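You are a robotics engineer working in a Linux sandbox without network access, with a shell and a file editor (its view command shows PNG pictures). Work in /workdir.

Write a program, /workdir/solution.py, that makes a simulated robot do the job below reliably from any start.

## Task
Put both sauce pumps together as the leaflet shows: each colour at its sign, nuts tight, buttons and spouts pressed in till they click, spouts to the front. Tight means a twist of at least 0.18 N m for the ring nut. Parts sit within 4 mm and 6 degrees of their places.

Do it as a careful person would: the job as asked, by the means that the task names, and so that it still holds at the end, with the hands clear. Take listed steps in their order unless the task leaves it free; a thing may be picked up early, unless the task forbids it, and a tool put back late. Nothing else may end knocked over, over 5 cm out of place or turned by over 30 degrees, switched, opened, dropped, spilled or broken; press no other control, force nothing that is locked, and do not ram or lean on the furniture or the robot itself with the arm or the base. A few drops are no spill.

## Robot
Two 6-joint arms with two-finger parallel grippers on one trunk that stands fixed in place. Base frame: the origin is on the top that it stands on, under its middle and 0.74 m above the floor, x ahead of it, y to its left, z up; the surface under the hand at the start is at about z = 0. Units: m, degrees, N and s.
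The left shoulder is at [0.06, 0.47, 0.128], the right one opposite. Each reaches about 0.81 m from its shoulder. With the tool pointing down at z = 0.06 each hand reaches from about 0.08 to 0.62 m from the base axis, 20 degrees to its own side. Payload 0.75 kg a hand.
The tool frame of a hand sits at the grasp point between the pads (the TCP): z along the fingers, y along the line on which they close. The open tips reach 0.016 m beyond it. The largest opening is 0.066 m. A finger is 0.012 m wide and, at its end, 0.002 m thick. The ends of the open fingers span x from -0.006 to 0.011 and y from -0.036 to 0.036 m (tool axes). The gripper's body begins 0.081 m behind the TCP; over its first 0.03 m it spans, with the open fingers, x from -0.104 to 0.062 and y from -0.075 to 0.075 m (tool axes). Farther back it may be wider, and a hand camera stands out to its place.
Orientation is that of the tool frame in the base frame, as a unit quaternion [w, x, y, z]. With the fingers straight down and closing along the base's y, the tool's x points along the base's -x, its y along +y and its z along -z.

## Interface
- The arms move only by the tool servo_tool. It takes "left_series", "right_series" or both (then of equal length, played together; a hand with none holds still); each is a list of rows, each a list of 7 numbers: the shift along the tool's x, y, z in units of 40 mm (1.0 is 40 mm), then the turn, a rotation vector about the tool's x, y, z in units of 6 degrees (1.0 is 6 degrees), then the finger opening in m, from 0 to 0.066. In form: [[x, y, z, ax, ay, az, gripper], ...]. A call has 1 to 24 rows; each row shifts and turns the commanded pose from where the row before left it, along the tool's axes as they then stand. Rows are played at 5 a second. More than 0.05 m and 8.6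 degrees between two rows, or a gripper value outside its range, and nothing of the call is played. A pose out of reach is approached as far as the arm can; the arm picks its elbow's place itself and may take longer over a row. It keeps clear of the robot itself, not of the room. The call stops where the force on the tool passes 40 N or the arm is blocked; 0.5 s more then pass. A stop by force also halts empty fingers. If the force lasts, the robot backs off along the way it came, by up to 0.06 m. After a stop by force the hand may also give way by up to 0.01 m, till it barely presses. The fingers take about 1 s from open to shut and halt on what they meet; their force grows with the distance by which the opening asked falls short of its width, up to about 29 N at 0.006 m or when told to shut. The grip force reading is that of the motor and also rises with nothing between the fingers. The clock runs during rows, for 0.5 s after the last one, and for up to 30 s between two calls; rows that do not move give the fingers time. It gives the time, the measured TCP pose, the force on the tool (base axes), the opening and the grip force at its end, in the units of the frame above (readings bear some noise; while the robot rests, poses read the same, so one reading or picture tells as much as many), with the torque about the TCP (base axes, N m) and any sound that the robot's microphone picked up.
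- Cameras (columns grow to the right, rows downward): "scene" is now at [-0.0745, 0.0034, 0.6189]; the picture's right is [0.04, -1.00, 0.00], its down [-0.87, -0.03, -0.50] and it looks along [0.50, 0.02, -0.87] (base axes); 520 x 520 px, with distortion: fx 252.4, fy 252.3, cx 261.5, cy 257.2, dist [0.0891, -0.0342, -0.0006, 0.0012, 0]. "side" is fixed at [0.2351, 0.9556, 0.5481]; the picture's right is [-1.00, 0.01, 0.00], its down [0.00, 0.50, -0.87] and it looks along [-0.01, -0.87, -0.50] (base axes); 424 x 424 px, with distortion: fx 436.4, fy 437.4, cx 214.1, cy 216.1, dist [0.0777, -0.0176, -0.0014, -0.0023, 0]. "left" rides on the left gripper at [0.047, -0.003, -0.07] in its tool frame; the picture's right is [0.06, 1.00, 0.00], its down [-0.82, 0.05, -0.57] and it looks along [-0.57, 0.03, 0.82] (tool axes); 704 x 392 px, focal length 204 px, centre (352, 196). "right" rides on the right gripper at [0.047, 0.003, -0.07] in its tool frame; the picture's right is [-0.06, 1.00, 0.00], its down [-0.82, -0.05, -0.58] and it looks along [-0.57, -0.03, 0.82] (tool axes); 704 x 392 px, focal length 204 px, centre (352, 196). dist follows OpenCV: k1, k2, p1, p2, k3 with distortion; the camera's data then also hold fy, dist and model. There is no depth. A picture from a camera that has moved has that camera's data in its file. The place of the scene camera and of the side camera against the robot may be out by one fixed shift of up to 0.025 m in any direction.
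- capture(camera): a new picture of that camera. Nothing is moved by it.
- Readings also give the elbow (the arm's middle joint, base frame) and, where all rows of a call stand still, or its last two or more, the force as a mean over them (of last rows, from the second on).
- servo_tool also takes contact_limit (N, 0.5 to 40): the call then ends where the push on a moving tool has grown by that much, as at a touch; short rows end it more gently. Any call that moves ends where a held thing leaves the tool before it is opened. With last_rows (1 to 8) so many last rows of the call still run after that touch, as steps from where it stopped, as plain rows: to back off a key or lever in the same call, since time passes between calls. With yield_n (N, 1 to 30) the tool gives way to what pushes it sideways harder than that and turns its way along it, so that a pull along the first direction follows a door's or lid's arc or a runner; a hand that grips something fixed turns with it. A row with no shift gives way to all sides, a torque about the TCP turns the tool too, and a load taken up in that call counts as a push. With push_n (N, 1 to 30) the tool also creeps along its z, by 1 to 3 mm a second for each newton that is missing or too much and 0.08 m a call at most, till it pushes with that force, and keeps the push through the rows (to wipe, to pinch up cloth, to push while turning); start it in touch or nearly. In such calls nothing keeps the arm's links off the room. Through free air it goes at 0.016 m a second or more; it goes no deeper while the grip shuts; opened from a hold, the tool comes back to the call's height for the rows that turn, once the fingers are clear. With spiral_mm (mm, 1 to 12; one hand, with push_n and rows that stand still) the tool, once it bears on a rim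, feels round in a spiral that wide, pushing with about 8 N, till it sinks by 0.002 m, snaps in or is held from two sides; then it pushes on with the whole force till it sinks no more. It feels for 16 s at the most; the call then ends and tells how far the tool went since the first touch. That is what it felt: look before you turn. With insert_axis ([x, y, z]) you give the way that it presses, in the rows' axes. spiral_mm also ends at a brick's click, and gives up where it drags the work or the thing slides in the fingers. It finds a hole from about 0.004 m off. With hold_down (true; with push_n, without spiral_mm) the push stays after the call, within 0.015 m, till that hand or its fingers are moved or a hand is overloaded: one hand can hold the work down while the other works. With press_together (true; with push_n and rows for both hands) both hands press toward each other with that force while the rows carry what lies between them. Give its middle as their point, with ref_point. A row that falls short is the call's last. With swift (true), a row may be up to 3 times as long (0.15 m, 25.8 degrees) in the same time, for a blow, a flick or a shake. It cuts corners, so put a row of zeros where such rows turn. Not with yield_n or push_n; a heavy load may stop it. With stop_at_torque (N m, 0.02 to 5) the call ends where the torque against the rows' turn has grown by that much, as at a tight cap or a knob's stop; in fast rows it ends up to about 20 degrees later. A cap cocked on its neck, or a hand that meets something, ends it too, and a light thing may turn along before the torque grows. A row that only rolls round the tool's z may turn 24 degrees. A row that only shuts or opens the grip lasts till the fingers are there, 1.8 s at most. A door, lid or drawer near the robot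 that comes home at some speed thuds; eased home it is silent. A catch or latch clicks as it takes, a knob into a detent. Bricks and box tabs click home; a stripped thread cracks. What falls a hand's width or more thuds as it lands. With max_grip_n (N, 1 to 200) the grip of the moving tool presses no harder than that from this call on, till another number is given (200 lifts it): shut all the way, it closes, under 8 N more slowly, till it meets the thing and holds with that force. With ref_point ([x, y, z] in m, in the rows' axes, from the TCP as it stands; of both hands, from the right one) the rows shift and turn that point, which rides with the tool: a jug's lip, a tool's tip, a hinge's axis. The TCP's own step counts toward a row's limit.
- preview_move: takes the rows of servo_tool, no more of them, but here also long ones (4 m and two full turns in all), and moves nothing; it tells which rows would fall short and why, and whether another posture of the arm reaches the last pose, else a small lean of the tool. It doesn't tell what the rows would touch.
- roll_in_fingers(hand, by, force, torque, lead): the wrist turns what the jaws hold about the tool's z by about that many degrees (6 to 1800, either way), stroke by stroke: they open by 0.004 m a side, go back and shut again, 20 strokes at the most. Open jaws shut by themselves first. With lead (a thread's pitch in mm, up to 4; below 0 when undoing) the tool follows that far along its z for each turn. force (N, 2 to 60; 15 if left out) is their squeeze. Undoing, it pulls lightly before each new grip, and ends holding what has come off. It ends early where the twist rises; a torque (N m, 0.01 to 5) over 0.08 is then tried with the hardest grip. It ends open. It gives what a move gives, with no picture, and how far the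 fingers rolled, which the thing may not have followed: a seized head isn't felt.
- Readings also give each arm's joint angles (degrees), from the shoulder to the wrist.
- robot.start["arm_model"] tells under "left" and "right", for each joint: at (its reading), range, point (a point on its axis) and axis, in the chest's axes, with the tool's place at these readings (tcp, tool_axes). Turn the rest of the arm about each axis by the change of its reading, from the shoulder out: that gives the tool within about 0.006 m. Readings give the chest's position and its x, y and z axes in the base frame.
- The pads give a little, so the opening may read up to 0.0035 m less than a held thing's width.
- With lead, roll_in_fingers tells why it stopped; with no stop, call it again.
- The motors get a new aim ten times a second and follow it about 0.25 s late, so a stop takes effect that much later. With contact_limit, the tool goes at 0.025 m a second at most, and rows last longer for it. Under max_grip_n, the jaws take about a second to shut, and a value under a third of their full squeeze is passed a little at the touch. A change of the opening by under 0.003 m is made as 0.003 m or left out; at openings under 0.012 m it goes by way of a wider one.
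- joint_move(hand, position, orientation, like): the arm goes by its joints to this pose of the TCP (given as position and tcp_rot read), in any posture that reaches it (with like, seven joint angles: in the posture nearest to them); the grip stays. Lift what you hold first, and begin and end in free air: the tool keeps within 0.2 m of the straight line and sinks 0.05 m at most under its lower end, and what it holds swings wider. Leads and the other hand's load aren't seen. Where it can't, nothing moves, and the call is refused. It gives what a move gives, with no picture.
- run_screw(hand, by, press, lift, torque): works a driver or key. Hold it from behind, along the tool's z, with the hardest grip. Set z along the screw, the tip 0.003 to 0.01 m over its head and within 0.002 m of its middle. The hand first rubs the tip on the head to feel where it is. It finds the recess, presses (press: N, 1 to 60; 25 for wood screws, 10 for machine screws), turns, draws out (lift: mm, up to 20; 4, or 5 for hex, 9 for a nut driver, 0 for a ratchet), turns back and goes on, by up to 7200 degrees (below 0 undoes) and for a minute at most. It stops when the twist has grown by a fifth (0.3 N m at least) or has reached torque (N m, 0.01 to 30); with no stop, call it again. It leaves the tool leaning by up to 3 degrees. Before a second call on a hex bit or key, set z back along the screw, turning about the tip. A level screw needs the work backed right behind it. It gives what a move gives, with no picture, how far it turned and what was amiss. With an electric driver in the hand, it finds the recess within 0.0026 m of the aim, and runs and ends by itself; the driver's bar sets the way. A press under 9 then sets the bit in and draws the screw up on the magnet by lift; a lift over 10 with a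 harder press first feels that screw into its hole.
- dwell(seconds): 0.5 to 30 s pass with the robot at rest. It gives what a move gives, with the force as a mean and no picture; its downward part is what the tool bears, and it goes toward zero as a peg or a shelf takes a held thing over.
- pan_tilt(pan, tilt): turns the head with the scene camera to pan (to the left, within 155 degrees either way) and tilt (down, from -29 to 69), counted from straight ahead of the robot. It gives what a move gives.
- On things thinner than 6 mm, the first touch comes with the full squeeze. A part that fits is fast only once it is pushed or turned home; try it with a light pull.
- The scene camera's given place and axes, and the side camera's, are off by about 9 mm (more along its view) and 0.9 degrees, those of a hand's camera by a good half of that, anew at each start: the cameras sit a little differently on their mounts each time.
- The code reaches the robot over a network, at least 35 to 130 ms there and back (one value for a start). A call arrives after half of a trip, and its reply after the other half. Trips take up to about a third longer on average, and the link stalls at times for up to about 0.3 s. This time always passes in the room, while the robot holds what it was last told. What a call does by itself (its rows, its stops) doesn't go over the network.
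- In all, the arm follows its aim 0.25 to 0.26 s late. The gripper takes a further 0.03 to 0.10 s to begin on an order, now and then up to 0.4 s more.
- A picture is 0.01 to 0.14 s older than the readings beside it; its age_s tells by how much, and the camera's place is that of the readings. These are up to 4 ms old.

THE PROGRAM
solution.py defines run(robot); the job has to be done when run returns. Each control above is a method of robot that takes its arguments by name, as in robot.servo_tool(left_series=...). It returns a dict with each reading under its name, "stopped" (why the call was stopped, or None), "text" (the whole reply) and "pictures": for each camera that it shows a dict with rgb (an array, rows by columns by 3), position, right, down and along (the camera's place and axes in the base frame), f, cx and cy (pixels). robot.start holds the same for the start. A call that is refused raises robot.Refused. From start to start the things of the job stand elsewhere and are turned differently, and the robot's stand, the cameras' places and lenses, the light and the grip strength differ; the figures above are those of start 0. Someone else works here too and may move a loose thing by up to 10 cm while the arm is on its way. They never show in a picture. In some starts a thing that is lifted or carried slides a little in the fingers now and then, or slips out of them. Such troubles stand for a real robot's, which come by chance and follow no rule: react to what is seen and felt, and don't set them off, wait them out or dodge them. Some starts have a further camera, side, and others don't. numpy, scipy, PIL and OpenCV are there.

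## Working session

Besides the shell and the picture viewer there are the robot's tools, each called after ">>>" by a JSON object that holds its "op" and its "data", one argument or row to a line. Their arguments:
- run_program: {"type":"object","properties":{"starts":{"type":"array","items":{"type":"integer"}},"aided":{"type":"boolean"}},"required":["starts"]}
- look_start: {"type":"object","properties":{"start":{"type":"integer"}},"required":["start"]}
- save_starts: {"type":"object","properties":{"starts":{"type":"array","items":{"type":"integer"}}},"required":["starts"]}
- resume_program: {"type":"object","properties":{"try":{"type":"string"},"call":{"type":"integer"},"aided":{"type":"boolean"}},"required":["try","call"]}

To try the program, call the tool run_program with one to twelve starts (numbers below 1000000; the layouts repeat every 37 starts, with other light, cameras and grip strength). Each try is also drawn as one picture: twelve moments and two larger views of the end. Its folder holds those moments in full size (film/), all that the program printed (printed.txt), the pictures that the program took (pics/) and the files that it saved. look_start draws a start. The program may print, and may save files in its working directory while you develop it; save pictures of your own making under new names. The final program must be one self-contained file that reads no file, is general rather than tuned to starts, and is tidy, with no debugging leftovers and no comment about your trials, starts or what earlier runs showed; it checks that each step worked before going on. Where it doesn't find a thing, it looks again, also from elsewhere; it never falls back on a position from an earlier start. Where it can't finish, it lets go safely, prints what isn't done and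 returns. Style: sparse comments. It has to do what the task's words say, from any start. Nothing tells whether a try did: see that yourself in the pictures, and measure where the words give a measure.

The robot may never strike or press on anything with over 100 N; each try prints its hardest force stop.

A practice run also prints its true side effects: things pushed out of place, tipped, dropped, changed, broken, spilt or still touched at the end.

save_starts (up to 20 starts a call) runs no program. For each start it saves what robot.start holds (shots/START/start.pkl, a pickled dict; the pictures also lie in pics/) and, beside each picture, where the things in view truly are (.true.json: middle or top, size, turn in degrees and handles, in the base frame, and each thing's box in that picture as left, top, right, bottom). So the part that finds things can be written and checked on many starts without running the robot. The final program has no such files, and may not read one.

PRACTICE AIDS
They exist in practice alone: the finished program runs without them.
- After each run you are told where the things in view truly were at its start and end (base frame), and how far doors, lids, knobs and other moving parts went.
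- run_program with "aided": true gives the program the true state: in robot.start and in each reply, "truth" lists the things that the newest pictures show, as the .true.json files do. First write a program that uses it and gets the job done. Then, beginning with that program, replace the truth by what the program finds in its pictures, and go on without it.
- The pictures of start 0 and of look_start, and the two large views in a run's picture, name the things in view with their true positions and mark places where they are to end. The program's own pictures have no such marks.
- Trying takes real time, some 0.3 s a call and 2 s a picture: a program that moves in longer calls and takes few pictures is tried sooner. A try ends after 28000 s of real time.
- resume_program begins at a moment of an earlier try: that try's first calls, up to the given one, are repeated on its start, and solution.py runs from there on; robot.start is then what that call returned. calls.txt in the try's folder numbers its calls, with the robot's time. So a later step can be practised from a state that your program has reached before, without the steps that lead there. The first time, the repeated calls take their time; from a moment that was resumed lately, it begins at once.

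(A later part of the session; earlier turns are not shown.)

```bash
cd /workdir; cat src/i_job.py
```

```text
# ---------------------------------------------------------------- the job

STEPS = ('barrel', 'ball', 'spring', 'plunger', 'nut', 'twist', 'button', 'spout')
NECK_TOP, BARREL_TOP, SOCKET_TOP, ROD_TOP = 0.0153, 0.0273, 0.0133, 0.0593
NUT_ROOF, TIGHT_NUT, THREAD_PITCH, TIGHT_TWIST = 0.025, 0.0033, 0.003, 0.48
# Heights of a part's origin over the stand's plate: as it comes in, as it is let go, and at home.
HEIGHTS = {'barrel': (NECK_TOP, -0.055, -0.0647), 'ball': (BARREL_TOP + 0.007, BARREL_TOP + 0.012, -0.0527),
           'spring': (BARREL_TOP, BARREL_TOP - 0.022, -0.0547), 'plunger': (BARREL_TOP, 0.001, -0.0047),
           'nut': (ROD_TOP - NUT_ROOF, 0.0143, 0.0123), 'button': (ROD_TOP, 0.0483, 0.0483), 'spout': (SOCKET_TOP, 0.0, 0.0)}
# How far beyond a part that stands still the hand may aim, to make it click.
CLICKING = {'button': 0.026, 'spout': 0.038}
IN_SIGHT, STAND_CLOSE_BY = {'ball': 0.22, 'spout': 0.26}, 0.34
DETOUR, SPOUT_SAG = 6.0, rad(5)
# Places to try at a seat; x is along the camera's line of sight.
NUDGES = np.vstack([np.array([[0, 0, 0], [0, 0, 0], [1, 0, 0], [-1, 0, 0], [0, 1, 0], [0, -1, 0]]) * 0.0015, circle(8) * 0.0027])


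class Job:
    def __init__(self, robot):
        self.rig = Rig(robot)
        self.arms = self.rig.arms
        self.pumps = {colour: {} for colour in Stand.NECKS}
        self.room, self.origin, self.doubted = None, None, []
        self.failures, self.stand_lost, self.stand_confirmed = 0, False, False

    # ------------------------------------------------------------ looking

    def survey(self):
        views = []
        for arm in self.arms:
            arm.anchor()
            arm.follow(arm.sweep([REST]))
        for arm in self.arms:
            for q in survey_joints(arm.side):
                arm.follow(arm.sweep([q]))
                views.append(arm.look())
            arm.follow(arm.sweep([REST]))
        errors, points = calibrate(views, match_features(views))
        for arm in self.arms:
            arm.errors = errors[arm.side]
        self.room = Room(views, points)
        self.find_parts(views)

    def find_parts(self, views):
        """Finds the loose parts. Any that the views leave in doubt are sought from close by."""
        room = self.room
        doubts = room.find_parts(views)
        cells = grid([0.15, 0.32, 0.48], np.linspace(-0.52, 0.52, 7), [room.floor + 0.02]).reshape(-1, 3)
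        cells = np.vstack([cells[gap(cells, ROBOT + room.stand.blocks) > 0], room.stand.p + 0.02 * UP])
        seen = sum(view.shows(cells, room.blockers()) / norm(cells - view.C, axis=1) ** 2 for view in views)
        places = [(name, place) for rank in range(3) for name in doubts for place in doubts[name][rank:rank + 1]]
        for wanted, place in places + [(None, cell) for cell in cells[np.argsort(seen)]]:
            missing = [name for name in WANTED if room.missing(KINDS[name]) > 0]
            if wanted in missing or missing and not wanted:
                arm = self.arms[int(place[1] < 0)]
                close = self.look_from(arm, vantages(arm, place, self.blocks(arm), room.blockers()))
                for name in missing if len(close) > 1 else ():
                    room.look_for(KINDS[name], close, np.repeat(place[:2], 2) + [-0.12, 0.12] * 2, 0.95 ** self.failures)
                dbg('SEEK', wanted, place, len(close), missing)

    def look_from(self, arm, places):
        """Pictures from those of the joint positions that the empty hand can safely come to."""
        views, arm.opening = [], OPEN
        for q in places:
            if np.isfinite(q).all() and clearances(*arm.spheres(q[None], OPEN), self.blocks(arm)).min() > 0.015:
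                with contextlib.suppress(NoWay):
                    self.go(arm, q)
                    views.append(arm.look())
        return views

    def look_around(self):
        """Looks over the table anew, from other places each time."""
        free = [arm for arm in self.arms if not arm.held]
        views = [v for arm in free for v in self.look_from(arm, survey_joints(arm.side, self.rig.dice))]
        before = self.room.surveyed_stand
        self.room.find_stand_again(views)
        self.stand_lost, self.stand_confirmed = False, self.stand_lost and norm(self.room.stand.p - before.p) < 0.005
        if free == self.arms:
            self.find_parts(views)
        dbg('LOOKED', len(views), {k: self.room.missing(KINDS[k]) for k in WANTED if self.room.missing(KINDS[k])}, dev_loose(self))

    def fit_stand(self, view, near, blockers=()):
        """Fits the stand to a close picture, which also makes up for the arm's remaining error at this place.

        Returns False if the picture shows that the stand has gone from there."""
        room, stand = self.room, self.room.surveyed_stand
        blockers = [*blockers, *room.fitted]
        guesses = [stand.copy(), shifted(stand, [view], blockers, flat_shifts(0.012))]
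        for guess in guesses:
            fit(guess, [view], blockers, [0.002, 0.002, 0.0005, 1e-5, 1e-5, 0.004], (0.002, 0.001, 0.0005, 0.0003), pivot=near)
            guess.score = edge_score(guess, [view], blockers)[0]
        count = len(stand.edges(view, blockers)[0])
        if count < 40:
            dbg('  stand hidden', count)
            return True
        best = guesses[int(guesses[1].score > guesses[0].score + 0.03)]
        dbg('  stand moved', (best.at((near - stand.p) @ stand.R) - near) * 1000, '%.1f' % deg(turn_of(best.R @ stand.R.T)[2]), 'score %.2f n %d' % (best.score, count));show(view, best)
        if best.score * (count + 40) / (count + 10) < STAND_CLOSE_BY:
            return False
        room.move_stand(best)
        return True

    def check_stand(self, view, near, blockers=()):
        if not self.fit_stand(view, near, blockers) and not self.stand_confirmed:
            self.stand_lost = True
            raise Trouble('the stand is not where it was')

    def relocate(self, thing, view):
        """Fits a loose part to a close picture. Returns how far it is from where it was thought to be."""
        blockers, shifts = self.room.blockers(thing), flat_shifts(0.024)
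        if not upright(thing) and len(thing.edges(view, blockers)[0]) < 25:
            return 0.0
        scores = close_score(thing, view, blockers, shifts) - 4 * norm(shifts, axis=1)
        best = polished(thing.copy(shifts[scores.argmax()]), view, blockers, STANDING)
        dbg('  relocate', (best.p - thing.p) * 1000, 'score %.2f' % best.score);show(view, best)
        if best.score < IN_SIGHT.get(thing.kind.name, 0.3):
            if any(norm(thing.p - p) < 0.006 for p in self.doubted):
                return 0.0
            self.doubted.append(thing.p)
            raise Trouble(f'the {thing.kind.name} is not where it was')
        moved, thing.p, thing.R = norm(best.p - thing.p), best.p, best.R
        return moved

    def inspect(self, arm, view=None, touched=False):
        """Measures how the part sits in the fingers. Returns whether it has slid or swung."""
        self.check_hold(arm)
        if arm.held.kind.name == 'ball':
            return False
        view, before, (p, R) = view or arm.look(), self.in_room(arm), arm.pose
        grasped = arm.grasped.carried_to(p, R)
        now = in_fingers([grasped] + [before] * int(displaced(before, grasped)), view, arm.at(PAD), R[:, 1], touched)
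        moved = displaced(now, before)
        dbg('  in hand' + ' MOVED' * int(moved), (now.seen_from(p, R).p - arm.grasped.p) * 1000, deg(turn_of(R.T @ now.R @ arm.grasped.R.T)), 'score %.2f' % now.score, 'width %.1f' % (arm.width * 1000), dev_error(self, now));show(view, now)
        arm.held = now.seen_from(p, R)
        return moved

    def seat_views(self, arm, thing):
        if thing.kind.name in SUNK:
            neck = np.r_[thing.p[:2], self.room.stand.p[2]]
            for each, height in itertools.product((arm, self.other(arm)), (0.14, 0.17)):
                yield from self.look_from(each, [overhead(each, neck + height * UP, self.blocks(each))])
        else:
            yield arm.look()
            for q in vantages(arm, thing.middle, self.blocks(arm), []):
                yield from self.look_from(arm, [q])

    def is_seated(self, arm, thing):
        for view in self.seat_views(arm, thing):
            self.fit_stand(view, thing.p)
            score = seated_score(thing, view, self.room.blockers(thing))
            dbg('  seated', thing.kind.name, '%.2f' % score);show(view, thing, label='seated');dev_seated(self, thing, view)
            if score > 1:
                return True
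        return False

    # ------------------------------------------------------------ moving

    def other(self, arm):
        return self.arms[arm is self.arms[0]]

    def blocks(self, arm, without=None):
        return self.room.blocks(without) + self.other(arm).blocks(REST)

    def go(self, arm, q):
        if np.isnan(q).any():
            raise NoWay('out of reach')
        if np.abs(self.other(arm).q - REST).max() > 0.15:
            self.other(arm).travel(REST, self.room.blocks() + arm.blocks(arm.q))
        try:
            arm.travel(q, self.blocks(arm))
        except NoWay:
            arm.travel(REST, self.blocks(arm))
            arm.travel(q, self.blocks(arm))

    def in_room(self, arm):
        return arm.held.carried_to(*arm.pose)

    def check_hold(self, arm):
        if arm.width < 0.5 * GRIPS[arm.held.kind.sort][1]:
            lost, arm.held = arm.held, None
            arm.grip(open_for(lost))
            raise Trouble(f'the {lost.kind.name} has left the fingers')

    def take(self, arm, thing, p, R):
        dbg('take', arm.name, thing.kind.name, 'tilt %.0f' % between(R[:, 2], -UP), thing.p, 'lying' * (not upright(thing)))
        wanted = thing.seen_from(p, R)
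        arm.opening = open_for(thing)
        self.go(arm, arm.raised(arm.solve(p + 0.04 * UP, R), 0.025))
        if self.relocate(thing, arm.look()) > 0.006:
            return
        R, doubted = thing.R @ wanted.R.T, any(norm(thing.p - p) < 0.006 for p in self.doubted)
        p = thing.p - R @ wanted.p
        arm.glide(p + 0.04 * UP, R)
        arm.hone(PAD, p + R @ PAD + 0.04 * UP, R, 0.002, 0.005)
        if arm.glide(p + 0.003 * UP, R, 0.008):
            raise Trouble(f'something is in the way to the {thing.kind.name}')
        miss = arm.hone(PAD, p + R @ PAD, R, 0.001, 0.0015)
        arm.grip(0.0)
        dbg('  miss', miss * 1000, 'width %.1f' % (arm.width * 1000), dev_error(self, thing))
        if abs(arm.width + 0.0015 - GRIPS[thing.kind.sort][1]) > 0.0045:
            self.room.vacant += [(thing.kind.name, thing.at(thing.kind.core))] * (arm.width < 0.003 and doubted)
            arm.grip(open_for(thing))
            raise Trouble(f'the fingers have missed the {thing.kind.name}')
        p, R = arm.pose
        held, point = thing.seen_from(p, R), (grip_point(thing) - p) @ R
        held = held.copy(point * [0, -1, 0])
        if thing.kind.name != 'ball':
            held = held.turned(swing(held.R[:, 2], unit(held.R[:, 2] * [1, 0, 1])), point * [1, 0, 1])
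            held = polished(held.carried_to(p, R), arm.look(), [], STANDING, pivot=arm.at(PAD))
            held.pattern = coil_pattern(held, arm.view, UNMOVED)[0] if thing.kind.name == 'spring' else None
            held = held.seen_from(p, R)
        arm.held = arm.grasped = held
        self.room.loose.remove(thing)
        self.origin = spot_of(thing)
        arm.glide(p + 0.04 * UP, R, 0.006)
        self.inspect(arm)

    def offer(self, arm, seat):
        """Brings the held part over its seat and looks at both. Returns the hand's axes for going on."""
        for _ in range(3):
            cost, R = puts(arm, arm.held, seat, self.blocks(arm), SLACK)
            if not np.isfinite(cost):
                raise Trouble('the seat is out of reach')
            q = arm.raised(arm.solve(seat.entry + HOVER * UP - R @ arm.held.p, R, SLACK), headroom(arm.held))
            self.go(arm, peeking(arm, q, seat, self.room, self.blocks(arm)) if seat.base is self.room.stand else q)
            view, before = arm.look(), seat.entry
            moved = self.inspect(arm, view)
            if seat.base is self.room.stand:
                self.check_stand(view, seat.entry, [self.in_room(arm)])
            if not moved and norm(seat.entry - before) < 0.006:
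                break
        if seat.rod:
            blockers = [self.in_room(arm)] + self.room.blockers(seat.rod)
            fit(seat.rod, [view], blockers, np.r_[0.0003, 0.0003, 0.0002, rad([2, 2, 0.1])])
            dbg('  rod', (seat.entry - seat.home)[:2] * 1000, 'score %.2f' % edge_score(seat.rod, [view], blockers)[0]);show(view, seat.rod)
        return R

    def level(self, arm, seat, R):
        """The hand's axes near R that turn the held part as its seat wants it."""
        if arm.held.kind.name == 'ball':
            return R
        options = seat.axes @ arm.held.R.T
        return options[np.einsum('nij,ij->n', options, R).argmax()]

    def line_up(self, arm, seat, R, nudge):
        """Holds the part just over its seat, so that the mouth that goes in first is in line."""
        mouth = NUT_ROOF * UP * (seat.rod is not None)
        goal = seat.entry + nudge + HOVER * UP
        for tries in range(5):
            R = self.level(arm, seat, R)
            arm.anchor()
            if norm(self.in_room(arm).p - goal) > 0.008 or norm(turn_of(R @ arm.pose[1].T)) > rad(3.5):
                q = arm.solve(goal - R @ arm.held.p, R, 2 * SLACK)
                if np.isnan(q).any():
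                    raise Trouble('the seat is out of reach')
                rise = np.clip(self.in_room(arm).p[2] - goal[2], 0.004, headroom(arm.held) - 0.012)
                arm.follow(arm.sweep([arm.raised(q, rise), q], 0.008))
            miss = arm.hone(arm.held.at(mouth), goal + mouth, R, 0.0006, 0.0025)
            dbg('  hone', miss * 1000, 'lean %.1f' % between(self.in_room(arm).R[:, 2], UP))
            moved = self.inspect(arm)
            if not moved and norm((self.in_room(arm).at(mouth) - goal)[:2]) < 0.001 + 0.0003 * tries:
                return R
        raise Trouble('the part does not stay put in the fingers')

    def lower(self, arm, height):
        """Lowers the held part straight down. Returns how far over that height it has come to rest."""
        arm.steer(arm.held.p, np.r_[self.in_room(arm).p[:2], height])
        return self.in_room(arm).p[2] - height

    def sink(self, arm, seat, R):
        """Lowers a part that is lined up. Returns whether it has gone in."""
        gate, sort = seat.entry[2], arm.held.kind.sort
        short = self.lower(arm, gate - 0.008)
        if 0.003 < short < 0.0075:
            short = self.lower(arm, gate - 0.012) - 0.004
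        if sort != 'spring':
            self.inspect(arm, touched=True)
        dbg('  sunk', (self.in_room(arm).p - seat.entry) * 1000, arm.reading('contact_force'))
        if self.in_room(arm).p[2] > gate - 0.0035:
            return False
        if sort in CLICKING:
< truncated lines 282-306 >
...at."""
        R, sort, clicks, presses = self.offer(arm, seat), arm.held.kind.sort, self.rig.clicks, 0
        for nudge in NUDGES[:None if sort in ('button', 'nut') else 6] @ rz(np.arctan2(R[1, 0], R[0, 0])).T:
            R = self.line_up(arm, seat, R, nudge)
            if sort == 'ball':
                return
            inside = self.sink(arm, seat, R)
            if sort in CLICKING and seat.colour and (inside or self.rig.clicks > clicks):
                inside, presses = self.press(arm, clicks), presses + 1
            if inside:
                return
            dbg('  BLOCKED')
            self.check_hold(arm)
            rise = seat.entry[2] + HOVER - self.in_room(arm).p[2]
            arm.lift(rise) if rise > 0.02 else self.lower(arm, seat.entry[2] + HOVER)
            self.inspect(arm, touched=True)
            if presses == 2 or self.in_room(arm).p[2] < seat.entry[2] - 0.004:
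                break
        raise Trouble(f'the {arm.held.kind.name} does not go in')

    def let_go(self, arm):
        self.check_hold(arm)
        thing = self.in_room(arm)
        arm.grip(open_for(thing, 0.012))
        arm.held = thing.pattern = None
        arm.lift(0.055)
        return thing

    def fit_part(self, arm, seat):
        self.enter(arm, seat)
        thing = self.let_go(arm)
        self.confirm(arm, thing.put(seat.home, swing(thing.R[:, 2], UP) @ thing.R), seat.colour)

    def confirm(self, arm, thing, colour):
        self.room.fitted.append(thing)
        self.pumps[colour][thing.kind.sort] = thing
        if not self.is_seated(arm, thing):
            self.room.fitted.remove(self.pumps[colour].pop(thing.kind.sort))
            raise Trouble(f'the {thing.kind.name} does not show in its seat')

    def set_down(self, arm, seat):
        if seat.base is self.room.stand:
            self.enter(arm, seat)
        else:
            R = self.level(arm, seat, self.offer(arm, seat))
            arm.glide(seat.entry + HOVER * UP - R @ arm.held.p, R, 0.006)
            arm.hone(arm.held.p, seat.entry + 0.003 * UP, R, 0.003, 0.002)
            self.inspect(arm)
            self.lower(arm, seat.entry[2] - 0.001)
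            dbg('  set down', (self.in_room(arm).p - seat.entry) * 1000, 'tilt %.0f' % between(R[:, 2], -UP))
        thing = self.let_go(arm)
        thing.p[2], thing.R = seat.home[2], seat.axes[np.einsum('nij,ij->n', seat.axes, thing.R).argmax()]
        if thing.kind.name == 'spout':
            thing = thing.turned(turn(thing.R[:, 1] * SPOUT_SAG), thing.at(0.006 * UP))
        self.room.loose.append(thing)
        self.relocate(thing, arm.look())

    def tighten(self, colour):
        """Screws a nut down in long strokes with a light grip, and twists it tight with a firm one."""
        stand, nut = self.room.stand, self.pumps[colour]['nut']
        spot = Stand.NECKS[colour] + 0.022 * UP
        arm = min(self.arms, key=lambda arm: norm((nut.p - shoulder(arm.side))[:2]))
        R = hand_down(deg(np.arctan2(*(nut.p - shoulder(arm.side))[1::-1])))
        arm.opening = OPEN
        self.go(arm, arm.raised(arm.solve(stand.at(spot) - R @ PAD, R, rad(10)), 0.06))
        self.check_stand(arm.look(), nut.p)
        pivot = stand.at(spot)
        q = arm.solve(pivot - R @ PAD, R, rad(10))
        start, end = free_roll(arm, q, self.room.fixed)[::-arm.side]
        arm.follow(arm.sweep([arm.raised(q, 0.03)], 0.008))
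        arm.hone(PAD, pivot + 0.03 * UP, R, 0.002, 0.005)
        arm.glide(pivot - R @ PAD, R, 0.008)
        dbg('tighten', colour, arm.name, (arm.at(PAD) - pivot) * 1000, deg(arm.q), deg([start, end]))
        if norm(arm.at(PAD) - pivot) > 0.009:
            raise Trouble('the fingers do not come down beside the nut')
        turned, tight = 0.0, False
        while not tight and turned < rad(1800):
            arm.roll(np.r_[q[:5], start], pivot)
            miss = arm.hone(PAD, pivot, arm.pose[1], 0.001, 0.002)
            arm.grip(0.0, 8)
            if self.has_nut(arm):
                pitch = THREAD_PITCH * abs(end - start) / (2 * np.pi)
                stopped = arm.roll(np.r_[arm.q[:5], end], pivot, pitch, rad(7), stop_at_torque=0.13)
                dbg('  stroke', '%.0f' % deg(turned + abs(arm.q[5] - start)), miss * 1000, (arm.at(PAD) - pivot) * 1000, arm.reading('moment'), 'width %.1f tilt %.1f' % (arm.width * 1000, between(arm.pose[1][:, 2], -UP)))
                tight = stopped and self.cinch(arm)
            turned += max(abs(arm.q[5] - start), rad(120))
            arm.grip(OPEN)
            arm.anchor()
        arm.lift(0.06)
        view = arm.look()
        self.fit_stand(view, nut.p)
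        heights = np.arange(-0.002, 0.013, 0.001)
        nut.p = stand.at(Stand.NECKS[colour] + TIGHT_NUT * UP)
        scores = edge_score(nut, [view], [], heights[:, None] * UP)
        dbg('  tight', tight, scores);show(view, nut, label='tight');dev_seated(self, nut, view)
        if not tight or heights[scores.argmax()] > 0.0035:
            nut.p = nut.p + heights[scores.argmax()] * UP
            raise Trouble(f'the {colour} pump\'s nut is not down and tight')
        self.pumps[colour]['twist'] = nut

    def has_nut(self, arm):
        return abs(arm.width + 0.001 - GRIPS['nut'][1]) < 0.004

    def cinch(self, arm):
        """Twists on with a firm grip. Returns whether the nut is tight."""
        if self.has_nut(arm):
            arm.grip(0.0)
        for _ in range(12):
            if not self.has_nut(arm) or arm.servo([[0, 0, 0, 0, 0, 0.2, 0.0]]):
                break
            dbg('    cinch %.1f %.2f' % (deg(arm.q[5]), arm.reading('moment')[2]))
            if arm.reading('moment')[2] > TIGHT_TWIST:
                arm.servo([[0, 0, 0, 0, 0, -0.3, 0.0]])
                return True
        return False

    # ------------------------------------------------------------ deciding

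    def seat(self, sort, colour):
        stand, point = self.room.stand, Stand.NECKS[colour]
        if sort == 'spout':
            return Seat(stand, point + Stand.TO_SOCKET, HEIGHTS[sort], (stand.R @ rz(-np.pi / 2))[None], colour)
        return Seat(stand, point, HEIGHTS[sort], colour=colour, rod=self.pumps[colour].get('plunger') if sort == 'nut' else None)

    def seats(self, thing):
        sort = thing.kind.sort
        return [self.seat(sort, colour) for colour, pump in self.pumps.items()
                if sort not in pump and thing.kind.name in (sort, f'{colour} {sort}')]

    def spots(self, thing):
        """Free places where a part may wait; a spout stands up only in a socket."""
        if thing.kind.name != 'spout':
            return self.table_spots(thing)
        sockets = [Seat(self.room.stand, seat.point, (SOCKET_TOP, 0.005, 0.002)) for seat in self.seats(thing)]
        return [seat for seat in sockets if all(norm(t.p - seat.home) > 0.02 for t in self.room.loose + [thing])]

    def table_spots(self, thing):
        room = self.room
        points = grid(np.arange(0.1, 0.46, 0.015), np.arange(-0.36, 0.361, 0.015), [room.floor + 0.022]).reshape(-1, 3)
        rims = gap(points - 0.012 * UP, [b for tray in room.trays for b in tray.blocks[:4]])
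        tall = [b for b in room.blocks(thing) if b.middle[2] + b.half[-1] > room.floor + 0.02]
        space = np.where(rims > 0.028, np.minimum(gap(points, tall), 0.11), 0) - 0.1 * np.abs(points[:, 1])
        spots = []
        while len(spots) < 10 and space.max() > 0.02:
            point = points[space.argmax()] * [1, 1, 0]
            space[norm((points - point)[:, :2], axis=1) < 0.08] = 0
            spots.append(Seat(Thing(None, point, np.eye(3)), 0 * UP, [room.floor_at(point) - thing.shape.bottom] * 3))
        return spots

    def carries(self, thing, seats):
        """For each seat, the best way there: cost, hand position, hand axes, arm, seat."""
        options = [(arm, self.blocks(arm, thing)) for arm in self.arms]
        options = [(arm, takes(arm, thing, blocks), blocks) for arm, blocks in options]
        return [min(((*best_carry(arm, thing, ways, seat, blocks), arm, seat) for arm, ways, blocks in options),
                    key=lambda way: way[0]) for seat in seats]

    def righting(self, thing, without=None):
        """The cost of taking a lying part at such a slant that it can be stood up."""
        return min([np.inf] + [cost for arm in self.arms for cost, _, R in takes(arm, thing, self.blocks(arm, without))
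                               if R[:, 2] @ thing.R[:, 2] < -0.55])

    def beds(self, thing):
        """Seats on which a fallen part could be laid on its side, each with the cost of standing it up from there."""
        beds, rims = [], [b for tray in self.room.trays for b in tray.blocks[:4]]
        laid = thing if lying(thing) else thing.put(thing.p, ry(np.pi / 2))
        foot = np.r_[laid.middle[:2], laid.at(thing.shape.cloud)[:, 2].min()]
        for spot, angle in itertools.product(self.table_spots(thing), rad(np.arange(0, 360, 30))):
            there = laid.turned(rz(angle), foot).copy(spot.home - foot)
            if gap(there.at(thing.shape.cloud), rims).min() > 0.008:
                beds.append((self.righting(there), spot_of(there)))
        return sorted(beds, key=lambda bed: bed[0])[:24]

    def detour(self, thing, seat):
        """The best way to set a part down where, and so that, it can be taken on to its seat."""
        best, spots = (np.inf,), self.spots(thing)
        self.room.loose.remove(thing)
        for way in sorted(self.carries(thing, spots), key=lambda way: way[0]):
            if way[0] < best[0]:
                _, p, R, arm, spot = way
                there = thing.put(spot.home, puts(arm, thing.seen_from(p, R), spot, self.blocks(arm))[1] @ R.T @ thing.R)
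                onward = self.carries(there, [seat])[0][0]
                best = min(best, (way[0] + (onward if upright(thing) else min(onward, 4)), *way[1:]), key=lambda way: way[0])
        if best[0] > 8 and not upright(thing) and (beds := self.beds(thing)):
            for (onward, _), way in zip(beds, self.carries(thing, [bed for _, bed in beds])):
                best = min(best, (way[0] + onward + 5, *way[1:]), key=lambda way: way[0])
        self.room.loose.append(thing)
        return best

    def plan(self, sort):
        """The next carry: parts are matched to pumps for the least trouble, and the hardest goes first."""
        things = [t for t in self.room.loose if t.kind.sort == sort]
        for thing in things:
            if sort == 'spring' and not upright(thing):
                either = min(thing, thing.turned(rz(np.pi), thing.middle), key=lambda end: self.righting(end, thing))
                thing.p, thing.R = either.p, either.R
        ways = {(thing, way[4].colour): way for thing in things for way in self.carries(thing, self.seats(thing))}
        matches = [pairs for pairs in itertools.combinations(ways, len(things)) if len(set(itertools.chain(*pairs))) == 2 * len(pairs)]
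        match = min(matches, key=lambda pairs: sum(min(ways[pair][0], 20) for pair in pairs))
        thing, colour = max(match, key=lambda pair: ways[pair][0])
        way = ways[thing, colour]
        if way[0] > DETOUR and sort != 'ball':
            other = self.detour(thing, way[4])
            dbg('DETOUR?', '%.1f %.1f' % (way[0], other[0]))
            way = other if other[0] + DETOUR < way[0] else way
        dbg('STEP', sort, colour, '%.1f' % way[0], [round(float(w[0]), 1) for w in ways.values()])
        if not np.isfinite(way[0]):
            self.room.vacant += [(thing.kind.name, thing.at(thing.kind.core))] * (not plain(thing))
            raise Trouble(f'there is no way to bring the {thing.kind.name}')
        return thing, *way[1:]

    def nearest(self, arm, seats):
        """The seat that the held part is brought to most easily, or None."""
        costs = [puts(arm, arm.held, seat, self.blocks(arm), SLACK)[0] for seat in seats]
        return seats[np.argmin(costs)] if np.isfinite(costs).any() else None

    def put_by(self, arm):
        spot = self.nearest(arm, self.spots(arm.held)) or self.nearest(arm, [self.origin])
        if not spot:
            raise Trouble(f'there is no place for the {arm.held.kind.name}')
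        self.set_down(arm, spot)

    def advance(self, step, colour):
        if step == 'twist':
            return self.tighten(colour)
        arm = next((arm for arm in self.arms if arm.held), None)
        if arm:
            seat = self.nearest(arm, self.seats(arm.held) if self.failures % 2 or step in ('ball', 'spout') else [])
            if not seat:
                self.put_by(arm)
                return self.look_around()
        elif any(thing.kind.sort == step for thing in self.room.loose):
            thing, p, R, arm, seat = self.plan(step)
            self.take(arm, thing, p, R)
        else:
            # A part that is nowhere else may be in its seat.
            kind, seat = KINDS.get(step) or KINDS[f'{colour} {step}'], self.seat(step, colour)
            return self.confirm(self.arms[int(seat.home[1] < 0)], Thing(kind.shape, seat.home, seat.axes[0], kind), colour)
        if arm.held:
            (self.fit_part if seat.colour else self.set_down)(arm, seat)

    def withdraw(self):
        for arm in self.arms:
            if arm.held:
                with contextlib.suppress(Trouble):
                    self.check_hold(arm)
            if arm.pose[0][2] < 0.25 and arm.lift(0.05):
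                arm.held = None
                arm.grip(min(arm.width + 0.012, OPEN))
                arm.lift(0.05)

    def recover(self):
        self.withdraw()
        if self.stand_lost or not any(arm.held for arm in self.arms):
            self.look_around()

    def undone(self):
        return [(step, colour) for step in STEPS for colour, pump in self.pumps.items() if step not in pump]

    def work(self):
        troubled = False
        for _ in range(70):
            left = self.undone()
            if not left or self.failures > 5:
                return
            try:
                if troubled:
                    self.recover()
                troubled = False
                self.advance(*left[0])
            except Trouble as trouble:
                print('Trying again:', trouble);dbg('TROUBLE', trouble)
                troubled, self.failures = True, self.failures + 1
            if self.undone() != left:
                self.failures, self.stand_confirmed = 0, False;dev_state(self)

    def finish(self):
        """Sets down what is still held and takes the hands clear."""
        for arm in self.arms:
            for places in (self.spots, lambda _: [self.origin], self.table_spots, self.table_spots):
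                with contextlib.suppress(Trouble):
                    if self.undone():
                        self.withdraw()
                    if arm.held and (spot := self.nearest(arm, places(arm.held))):
                        self.set_down(arm, spot)
            with contextlib.suppress(Trouble):
                self.go(arm, REST)
```

```bash
cd /workdir; sed -n 278,308p src/i_job.py; cat src/h_plan.py; cat src/f_room.py
```

```text
        dbg('  sunk', (self.in_room(arm).p - seat.entry) * 1000, arm.reading('contact_force'))
        if self.in_room(arm).p[2] > gate - 0.0035:
            return False
        if sort in CLICKING:
            return True
        if sort == 'nut':
            arm.hone(arm.held.p, np.r_[seat.release[:2], self.in_room(arm).p[2]], R, 0.0008, 0.004)
            self.lower(arm, seat.release[2])
        else:
            arm.glide(seat.release - R @ arm.held.p, R, 0.005)
        dbg('  down', (self.in_room(arm).p - seat.release) * 1000, arm.reading('contact_force'))
        return self.in_room(arm).p[2] < seat.release[2] + 0.005

    def press(self, arm, clicks):
        """Presses the held part down till it clicks; each joint bears its share, so that the push is upright."""
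        q, start, most = arm.q, self.in_room(arm).p[2], CLICKING[arm.held.kind.sort]
        share = -arm.jacobian(q, arm.held.p)[2]
        for depth in np.arange(0.006, 0.065, 0.004):
            if self.rig.clicks > clicks and depth > 0.006 or depth > most + start - self.in_room(arm).p[2]:
                break
            stopped = arm.play([arm.command(q + depth * share / (share @ share), np.clip(8 * share, -1, 1))] * 2)
            dbg('  press %.0f' % (depth * 1000), self.in_room(arm).p * 1000, arm.reading('contact_force'), deg(arm.q - q))
            if stopped or arm.reading('contact_force')[2] > 36:
                break
        arm.follow([arm.q])
        return self.rig.clicks > clicks

    def enter(self, arm, seat):
        """Leads the held part into its seat."""
        R, sort, clicks, presses = self.offer(arm, seat), arm.held.kind.sort, self.rig.clicks, 0
        for nudge in NUDGES[:None if sort in ('button', 'nut') else 6] @ rz(np.arctan2(R[1, 0], R[0, 0])).T:
# ---------------------------------------------------------------- planning

# Height on the part at which the pads take it, and its width there.
GRIPS = {'barrel': (0.083, 0.038), 'ball': (0.0, 0.016), 'spring': (0.035, 0.026), 'plunger': (0.045, 0.010),
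         'nut': (0.015, 0.052), 'button': (0.016, 0.038), 'spout': (0.038, 0.010)}
PITCHES = np.array([0, 8, 15, 22, 30, 37, 44, 50, 57, 63, 76, 90, 104])
PITCHES = np.r_[PITCHES, -PITCHES[1:]]
YAWS = np.arange(0, 360, 7.5)
HOVER, HEADROOM, STROKE = 0.005, 0.022, rad(138)


def grip_point(thing):
    height, width = GRIPS[thing.kind.sort]
    if width < 0.03 and (thing.kind.name == 'ball' or not upright(thing)):
        return thing.at(min(height, 0.034) * UP) + (0.002 if width < 0.02 else 0) * UP
    return thing.at(height * UP)


def open_for(thing, play=0.018):
    return min(GRIPS[thing.kind.sort][1] + play, OPEN)


def combined(*values):
    return [a.ravel() for a in np.meshgrid(*values)]


def strain(q):
    """Grows as the joints near their limits."""
    return np.exp(-np.minimum(q - JOINT_LOW, JOINT_HIGH - q) / rad(5)).sum(-1)


def appraise(arm, stages, opening, blocks, load=None, margin=0.0):
    """The cost of having the arm pass through stages of joint positions; a load counts at the last of them."""
    q = np.array(stages)
    fine = np.isfinite(q).all((0, 2)) & (np.abs(np.diff(q, axis=0)) < 0.6).all((0, 2))
    cost = np.where(fine, strain(q).max(0) + (q[0, :, 5] ** 2 + q[0, :, 3] ** 2) / 40, np.inf)
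    for k, stage in enumerate(q):
        left = np.flatnonzero(np.isfinite(cost))
        if len(left):
            gaps = clearances(*arm.spheres(stage[left], opening, load if k == len(q) - 1 else None), blocks) - margin
            cost[left] += np.where(gaps.min(1) > -0.002, 2 * np.exp(-gaps / np.where(gaps > 0, 0.004, 0.0015)).sum(1), np.inf)
    return cost


def takes(arm, thing, blocks):
    """The best ways to take a thing, one for each angle against its axis: cost, hand position and axes."""
    ball, turns_freely = thing.kind.name == 'ball', thing.shape.round and not lying(thing)
    flat, axes, (x, y, z) = not thing.shape.round and lying(thing), thing.R, thing.R[:, 2]
    if thing.shape.round:
        axes = swing(UP, np.sign(z) * thing.R[:, 2]) if turns_freely else rz(np.arctan2(y, x)) @ ry(np.arccos(z))
    yaws = YAWS if turns_freely else 90 * flat + np.array([0.0, 180.0])
    yaw, pitch, off = combined(yaws, PITCHES[np.abs(PITCHES) >= 44 * flat], [0, -0.0025, 0.0025] if ball else [0])
    R = axes @ hand_down(yaw, pitch)
    pitch, off, R = (values[R[:, 2, 2] < -0.5] for values in (pitch, off, R))
    p = grip_point(thing) - R @ PAD + off[:, None] * R[:, :, 0]
    stages = [arm.solve(p + rise * UP, R) for rise in (0, 0.02, 0.04)]
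    cost = appraise(arm, stages + [arm.raised(stages[-1], 0.025)], open_for(thing), blocks)
    cost += 2 * (1 + R[:, 2, 2]) + 600 * np.abs(off)
    if not thing.shape.round and not flat:
        cost += 1.5 * (R[:, :, 0] @ thing.R[:, 0] > 0)
    groups = pitch if turns_freely else np.arange(len(pitch))
    best = [np.flatnonzero(groups == g)[cost[groups == g].argmin()] for g in np.unique(groups)]
    return [(cost[k], p[k], R[k]) for k in sorted(best, key=cost.__getitem__) if np.isfinite(cost[k])]


class Seat:
    """Where a part is to go: a point of a base, and the heights over it at which the part's origin comes in,
    is let go and rests. axes are the ways in which it may be turned there; rod is a plunger that it goes onto."""

    def __init__(self, base, point, heights, axes=rz(rad(YAWS)), colour=None, rod=None):
        self.base, self.point, self.heights, self.axes, self.colour, self.rod = base, point, heights, axes, colour, rod

    @property
    def entry(self):
        middle = self.base.at(self.point)
        return np.r_[(self.rod.at(PLUNGER.height * UP) if self.rod else middle)[:2], middle[2] + self.heights[0]]

    release, home = (property(lambda self, k=k: self.base.at(self.point) + self.heights[k] * UP) for k in (1, 2))


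def spot_of(thing):
    return Seat(Thing(None, thing.p, np.eye(3)), 0 * UP, (0, 0, 0), thing.R @ rz(rad(YAWS if thing.shape.round else [0])))


def headroom(thing):
    return HEADROOM + (0.025 if thing.kind.name == 'nut' else 0)


def puts(arm, held, seat, blocks, slack=0.0):
    """The best way to put a held thing on a seat: cost and hand axes."""
    if held.kind.name == 'ball':
        R = hand_down(*combined(YAWS[::2], PITCHES[:10]))
    else:
        R = seat.axes @ held.R.T
    low, high = (arm.solve(origin - R @ held.p, R, slack) for origin in (seat.release, seat.entry + HOVER * UP))
    cost = appraise(arm, [low, high, arm.raised(high, headroom(held))], open_for(held, 0.008), blocks, held.at(held.shape.cloud))
    tilt = np.arccos(np.clip(-R[:, 2, 2], -1, 1))
    if seat.colour and held.kind.name != 'ball':
        cost += np.where(tilt < rad(46) + slack, (tilt / rad(30)) ** 2 * np.where(R[:, 2, 0] > 0, 2, 1), np.inf)
    else:
        cost += tilt ** 2
    return cost.min(), R[cost.argmin()]


def best_carry(arm, thing, ways, seat, blocks):
    """Cost, hand position and axes for taking a thing so that it can be put on a seat."""
    best = np.inf, None, None
    for cost, p, R in ways:
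        if cost < best[0]:
            best = min(best, (cost + puts(arm, thing.seen_from(p, R), seat, blocks)[0], p, R), key=lambda way: way[0])
    return best


def overhead(arm, eye, blocks):
    """Joint positions that have the hand's camera at eye with the spot below it in view."""
    yaw, pitch = combined(YAWS, [0, -8, -15, -22, -30, -40])
    R = hand_down(yaw, pitch)
    q = arm.solve(eye - R @ CAMERA, R)
    return q[np.argmin(appraise(arm, [q], OPEN, blocks, margin=0.018) + 0.1 * np.nan_to_num(norm(q - arm.q, axis=1)) - 0.03 * pitch)]


def vantages(arm, point, blocks, blockers):
    """Up to three joint positions from which the hand's camera sees a point from close by and from different sides."""
    R = hand_down(*combined(YAWS[::2], np.arange(-30, 61, 15)))
    eyes = point - 0.23 * R @ ry(rad(-12))[:, 2]
    p, chosen = eyes - R @ CAMERA, []
    q = arm.solve(p, R)
    cost = np.where(p[:, 2] > point[2] + 0.11, appraise(arm, [q], OPEN, blocks, margin=0.018), np.inf)
    for k in np.flatnonzero(np.isfinite(cost)):
        cost[k] += 9 * any(thing.hides(point[None], eyes[k])[0] for thing in blockers)
    while len(chosen) < 3 and cost.min() < 8:
        chosen.append(q[cost.argmin()])
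        cost += 9 * np.exp(-(norm(eyes - eyes[cost.argmin()], axis=1) / 0.07) ** 2)
    return chosen


def peeking(arm, q, seat, room, blocks):
    """Joint positions near q, with the wrist swung so that the held part does not hide its seat."""
    _, R, _, wrist = forward(arm.side, q)
    lean, pitch = combined([0, -10, 10], [0, -9, 9, -18, 18])
    R = R @ rx(rad(lean)) @ ry(rad(pitch))
    options = inverse(arm.side, wrist + HAND * R[..., 2], R, SLACK)
    cost = appraise(arm, [options], arm.width, blocks, arm.held.at(arm.held.shape.cloud), 0.015) + 0.04 * np.hypot(lean, pitch)
    for k in np.flatnonzero(np.isfinite(cost)):
        view, blockers = arm.foreseen(options[k]), [arm.held.carried_to(*arm.pose_at(options[k])), *room.fitted]
        points = room.stand.edges(view, blockers)[0]
        cost[k] += 3 * np.exp(-len(points) / 60) + 2 * np.exp(-(norm(points - seat.base.at(seat.point), axis=1) < 0.045).sum() / 30)
        if seat.rod:
            cost[k] += 2 * np.mean(~view.shows(seat.rod.at(circle(12) * 0.005 + PLUNGER.height * UP), blockers[:1]))
    return options[cost.argmin()] if np.isfinite(cost.min()) else q


def free_roll(arm, q, blocks):
    """The ends of a stroke of the last joint, near its middle, in which the hand keeps clear."""
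    for middle in rad(sorted(np.arange(-90, 91, 10), key=abs)):
        rolls = middle + STROKE * np.linspace(-0.5, 0.5, 12)
        if clearances(*arm.spheres(np.c_[np.tile(q[:5], (len(rolls), 1)), rolls], OPEN), blocks).min() > 0.015:
            return rolls[[0, -1]]
    raise NoWay('there is no room to turn')


# ---------------------------------------------------------------- the room

TABLE = (0.02, 0.62, -0.68, 0.68)
ROBOT = [post(0, 0, 0.06, 0.04), post(-0.02, 0, 0.045, 0.7),
         *(post(*shoulder(side)[:2], *size) for side in (1, -1) for size in ((0.115, 0.04), (0.075, 0.16)))]
WANTED = {'red button': 1, 'yellow button': 1, 'red plunger': 1, 'yellow plunger': 1, 'nut': 2, 'barrel': 2,
          'spout': 2, 'spring': 2, 'ball': 2}
SURE = {'button': 0.48, 'plunger': 0.31, 'nut': 0.31, 'barrel': 0.31, 'spout': 0.33, 'spring': 0.22, 'ball': 0.27}


def plain(thing):
    return thing.score > 1.3 * SURE[thing.kind.sort]


def find_trays(views, blockers, floor):
    points = grid(np.arange(0.05, 0.6, 0.004), np.arange(-0.66, 0.66, 0.004), [floor + 0.008])[:, :, 0]
    wood, count = finish_map(views, 'wood', points, blockers)
    bare = np.where(count > 0, 0.5 - wood, 0)
    cells, matches = np.moveaxis(np.mgrid[-46:47, -46:47], 0, -1) * 0.004, []
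    yaws = rad(np.arange(-45, 45, 3))
    for yaw in yaws:
        out = np.abs(cells @ rz(yaw)[:2, :2]).max(-1) - Tray.HALF
        inner, outer = (out < 0) & (out > -0.02), (out > 0) & (out < 0.02)
        matches.append(cv2.filter2D(bare, -1, inner / inner.sum() - outer / outer.sum(), borderType=cv2.BORDER_CONSTANT))
    matches, trays = np.array(matches), []
    for _ in range(2):
        k, i, j = np.unravel_index(matches.argmax(), matches.shape)
        if matches[k, i, j] > 0.25:
            trays.append(Thing(Tray(), [*points[i, j, :2], floor], rz(yaws[k])))
            fit(trays[-1], views, blockers, [0.004, 0.004, 1e-4, 1e-3, 1e-3, 0.03])
        matches[:, norm(points - points[i, j], axis=2) < 0.24] = 0
    return trays


def find_walls(views, blockers, floor):
    """The table stands in a corner: its far edge and its right edge are at the walls."""
    walls = []
    for axis, sign, ways, across in ((0, 1, np.arange(0.56, 0.9, 0.004), np.arange(-0.5, -0.2, 0.01)),
                                     (1, -1, np.arange(0.52, 0.9, 0.004), np.arange(0.22, 0.58, 0.01))):
        points = np.moveaxis(grid(*[sign * ways, across][::1 - 2 * axis], [floor])[:, :, 0], axis, 0)
        wood = np.percentile(finish_map(views, 'wood', points, blockers)[0], 75, axis=1) > 0.3
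        edge = ways[np.argmin(np.r_[wood[:-1], False])]
        walls.append(Block(np.eye(3)[axis] * sign * (edge + 2), [2, 2, 2]))
    return walls + [Block(walls[0].middle + [-0.09, 0, 2.22], [2, 2, 2])]


def find_leaflet(points):
    """The leaflet is the leaning plane that holds most of the points that were seen."""
    points, tip, best = points[(points[:, 2] > 0.02) & (points[:, 2] < 0.27) & (points[:, 0] > 0.33)], rad(30), []
    for yaw in rad(np.arange(-50, 50, 0.5)):
        R = rz(yaw) @ ry(tip)
        depth = points @ R[:, 0]
        counts, bins = np.histogram(depth, np.arange(0, 0.7, 0.003))
        best.append((counts.max(), bins[counts.argmax()] + 0.0015, yaw))
    count, depth, yaw = max(best)
    if count < 40:
        return []
    R = rz(yaw) @ ry(tip)
    across = np.sort((points @ R[:, 1])[np.abs(points @ R[:, 0] - depth) < 0.003])
    low, high = max(np.split(across, np.flatnonzero(np.diff(across) > 0.045) + 1), key=len)[[1, -2]]
    foot = depth * np.tan(tip)
    return [Block(R @ [depth + 0.1, (low + high) / 2, foot + 0.11], [0.1, (high - low) / 2 + 0.03, 0.22], R)]


def find_cloth(views, blockers, floor):
    levels = floor + np.arange(0.015, 0.14, 0.02)
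    points = grid(np.arange(0.3, 0.64, 0.008), np.arange(-0.5, 0.3, 0.008), levels)
    solid = finish_map(views, 'yellow', points, blockers)[0] > 0.55
    heap = ndimage.binary_opening(ndimage.binary_closing(solid[..., 0], iterations=2), iterations=3)
    top = ndimage.maximum_filter((solid * levels).max(2), 3) + 0.015
    inner = ndimage.binary_erosion(heap)[::3, ::3]
    return [post(x, y, 0.018, z) for (x, y, _), z in zip(points[::3, ::3, 0][inner], top[::3, ::3][inner])]


class Room:
    """What is known of the things on the table."""

    def __init__(self, views, points):
        self.stand = find_stand(views)
        self.surveyed_stand, self.floor = self.stand.copy(), self.stand.p[2] - Stand.HEIGHT
        self.walls = find_walls(views, [self.stand], self.floor)
        self.cloth = find_cloth(views, [self.stand], self.floor)
        self.fixed = [Block([0, 0, self.floor - 1.002], [2, 2, 1]), *self.walls, *find_leaflet(points), *ROBOT]
        self.trays, self.loose, self.fitted, self.holders, self.vacant = [], [], [], [], []

    def find_parts(self, views):
        """Finds the trays and the loose parts anew. Returns doubtful places by kind."""
        self.trays = find_trays(views, [self.stand], self.floor)
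        self.loose = [thing for thing in self.loose if thing.p[2] > self.stand.p[2] - 0.02]
        return {name: self.look_for(KINDS[name], views, TABLE) for name in WANTED}

    def move_stand(self, new):
        """What sits in the stand goes along with it."""
        for thing in self.fitted + [t for t in self.loose if t.p[2] > self.stand.p[2] - 0.02]:
            moved = thing.seen_from(self.stand.p, self.stand.R).carried_to(new.p, new.R)
            thing.p, thing.R = moved.p, moved.R
        self.stand.p, self.stand.R = new.p, new.R

    def find_stand_again(self, views):
        guesses = [self.surveyed_stand.copy()]
        with contextlib.suppress(Trouble):
            guesses.append(find_stand(views))
        for guess in guesses:
            blockers = [t.seen_from(self.stand.p, self.stand.R).carried_to(guess.p, guess.R) for t in self.fitted]
            near = watching(views, guess.p + 0.02 * UP, [])
            fit(guess, near, blockers, [0.003, 0.003, 0.001, 1e-5, 1e-5, 0.02])
            guess.score = edge_score(guess, near, blockers)[0]
        self.surveyed_stand = best_of(guesses)
        self.move_stand(self.surveyed_stand)

    def blocks(self, without=None):
        things = [self.stand, *self.trays, *self.loose, *self.fitted]
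        return self.fixed + self.cloth + self.holders + [b for t in things if t is not without for b in t.blocks]

    def blockers(self, without=None, solid=('barrel', 'nut')):
        return [self.stand] + [t for t in self.loose + self.fitted if t is not without and t.kind.name in solid]

    def floor_at(self, points):
        """The height of the table, a tray or the stand's plate under these points."""
        levels = [(tray, Tray.FLOOR) for tray in self.trays] + [(self.stand, Stand.HEIGHT)]
        return self.floor + np.max([height * (np.abs((points - t.p) @ t.R)[..., :2] < t.shape.HALF).all(-1) for t, height in levels], 0)

    def missing(self, kind):
        return WANTED[kind.name] - sum(t.kind is kind for t in self.loose + self.fitted)

    def look_for(self, kind, views, area, rigour=1.0):
        """Adds the parts of this kind that are missing and show within area (x from, to, y from, to). Returns doubtful places."""
        ground = grid(np.arange(*area[:2], 0.004), np.arange(*area[2:], 0.004), [0.0])[:, :, 0]
        ground[..., 2], doubts = self.floor_at(ground), []
        # A squat part looks much the same in all its stances, so it is not taken to be upright before the others are tried.
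        for stage, (stances, tries) in enumerate([([UPRIGHT], 6), (kind.stances, 8), ([UPRIGHT], 30)]):
            if self.missing(kind) > 0:
                taken = self.fixed + [b for t in [self.stand] + self.loose + self.fitted for b in t.blocks]
                taken += self.cloth * (kind.finish == 'yellow') + self.holders * (kind.name != 'spout')
                taken += [post(*p[:2], 0.008, 0.2) for name, p in self.vacant if name == kind.name]
                found = doubts + [t for stance in stances for t in search(kind, views, self.blockers(), taken, ground, stance, tries)]
                early, doubts = stage == 0 and UPSIDE_DOWN in kind.stances, []
                for thing in sorted(found, key=lambda thing: -thing.score):
                    if gap(thing.at(kind.marrow), [b for t in self.loose for b in t.blocks]).min() > 0.002:
                        likely = plain(thing) and not early or stage == 2 and thing.score > rigour * SURE[kind.sort]
                        (self.loose if likely and self.missing(kind) > 0 else doubts).append(thing)
        if kind.name == 'spout':
            self.holders += [post(*t.p[:2], 0.012, self.floor + 0.03) for t in self.loose if t.kind is kind and t.R[2, 2] > 0.99]
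        places = [thing.at(kind.core) for thing in doubts]
        return [place for k, place in enumerate(places) if all(norm(place - other) > 0.04 for other in places[:k])]
```

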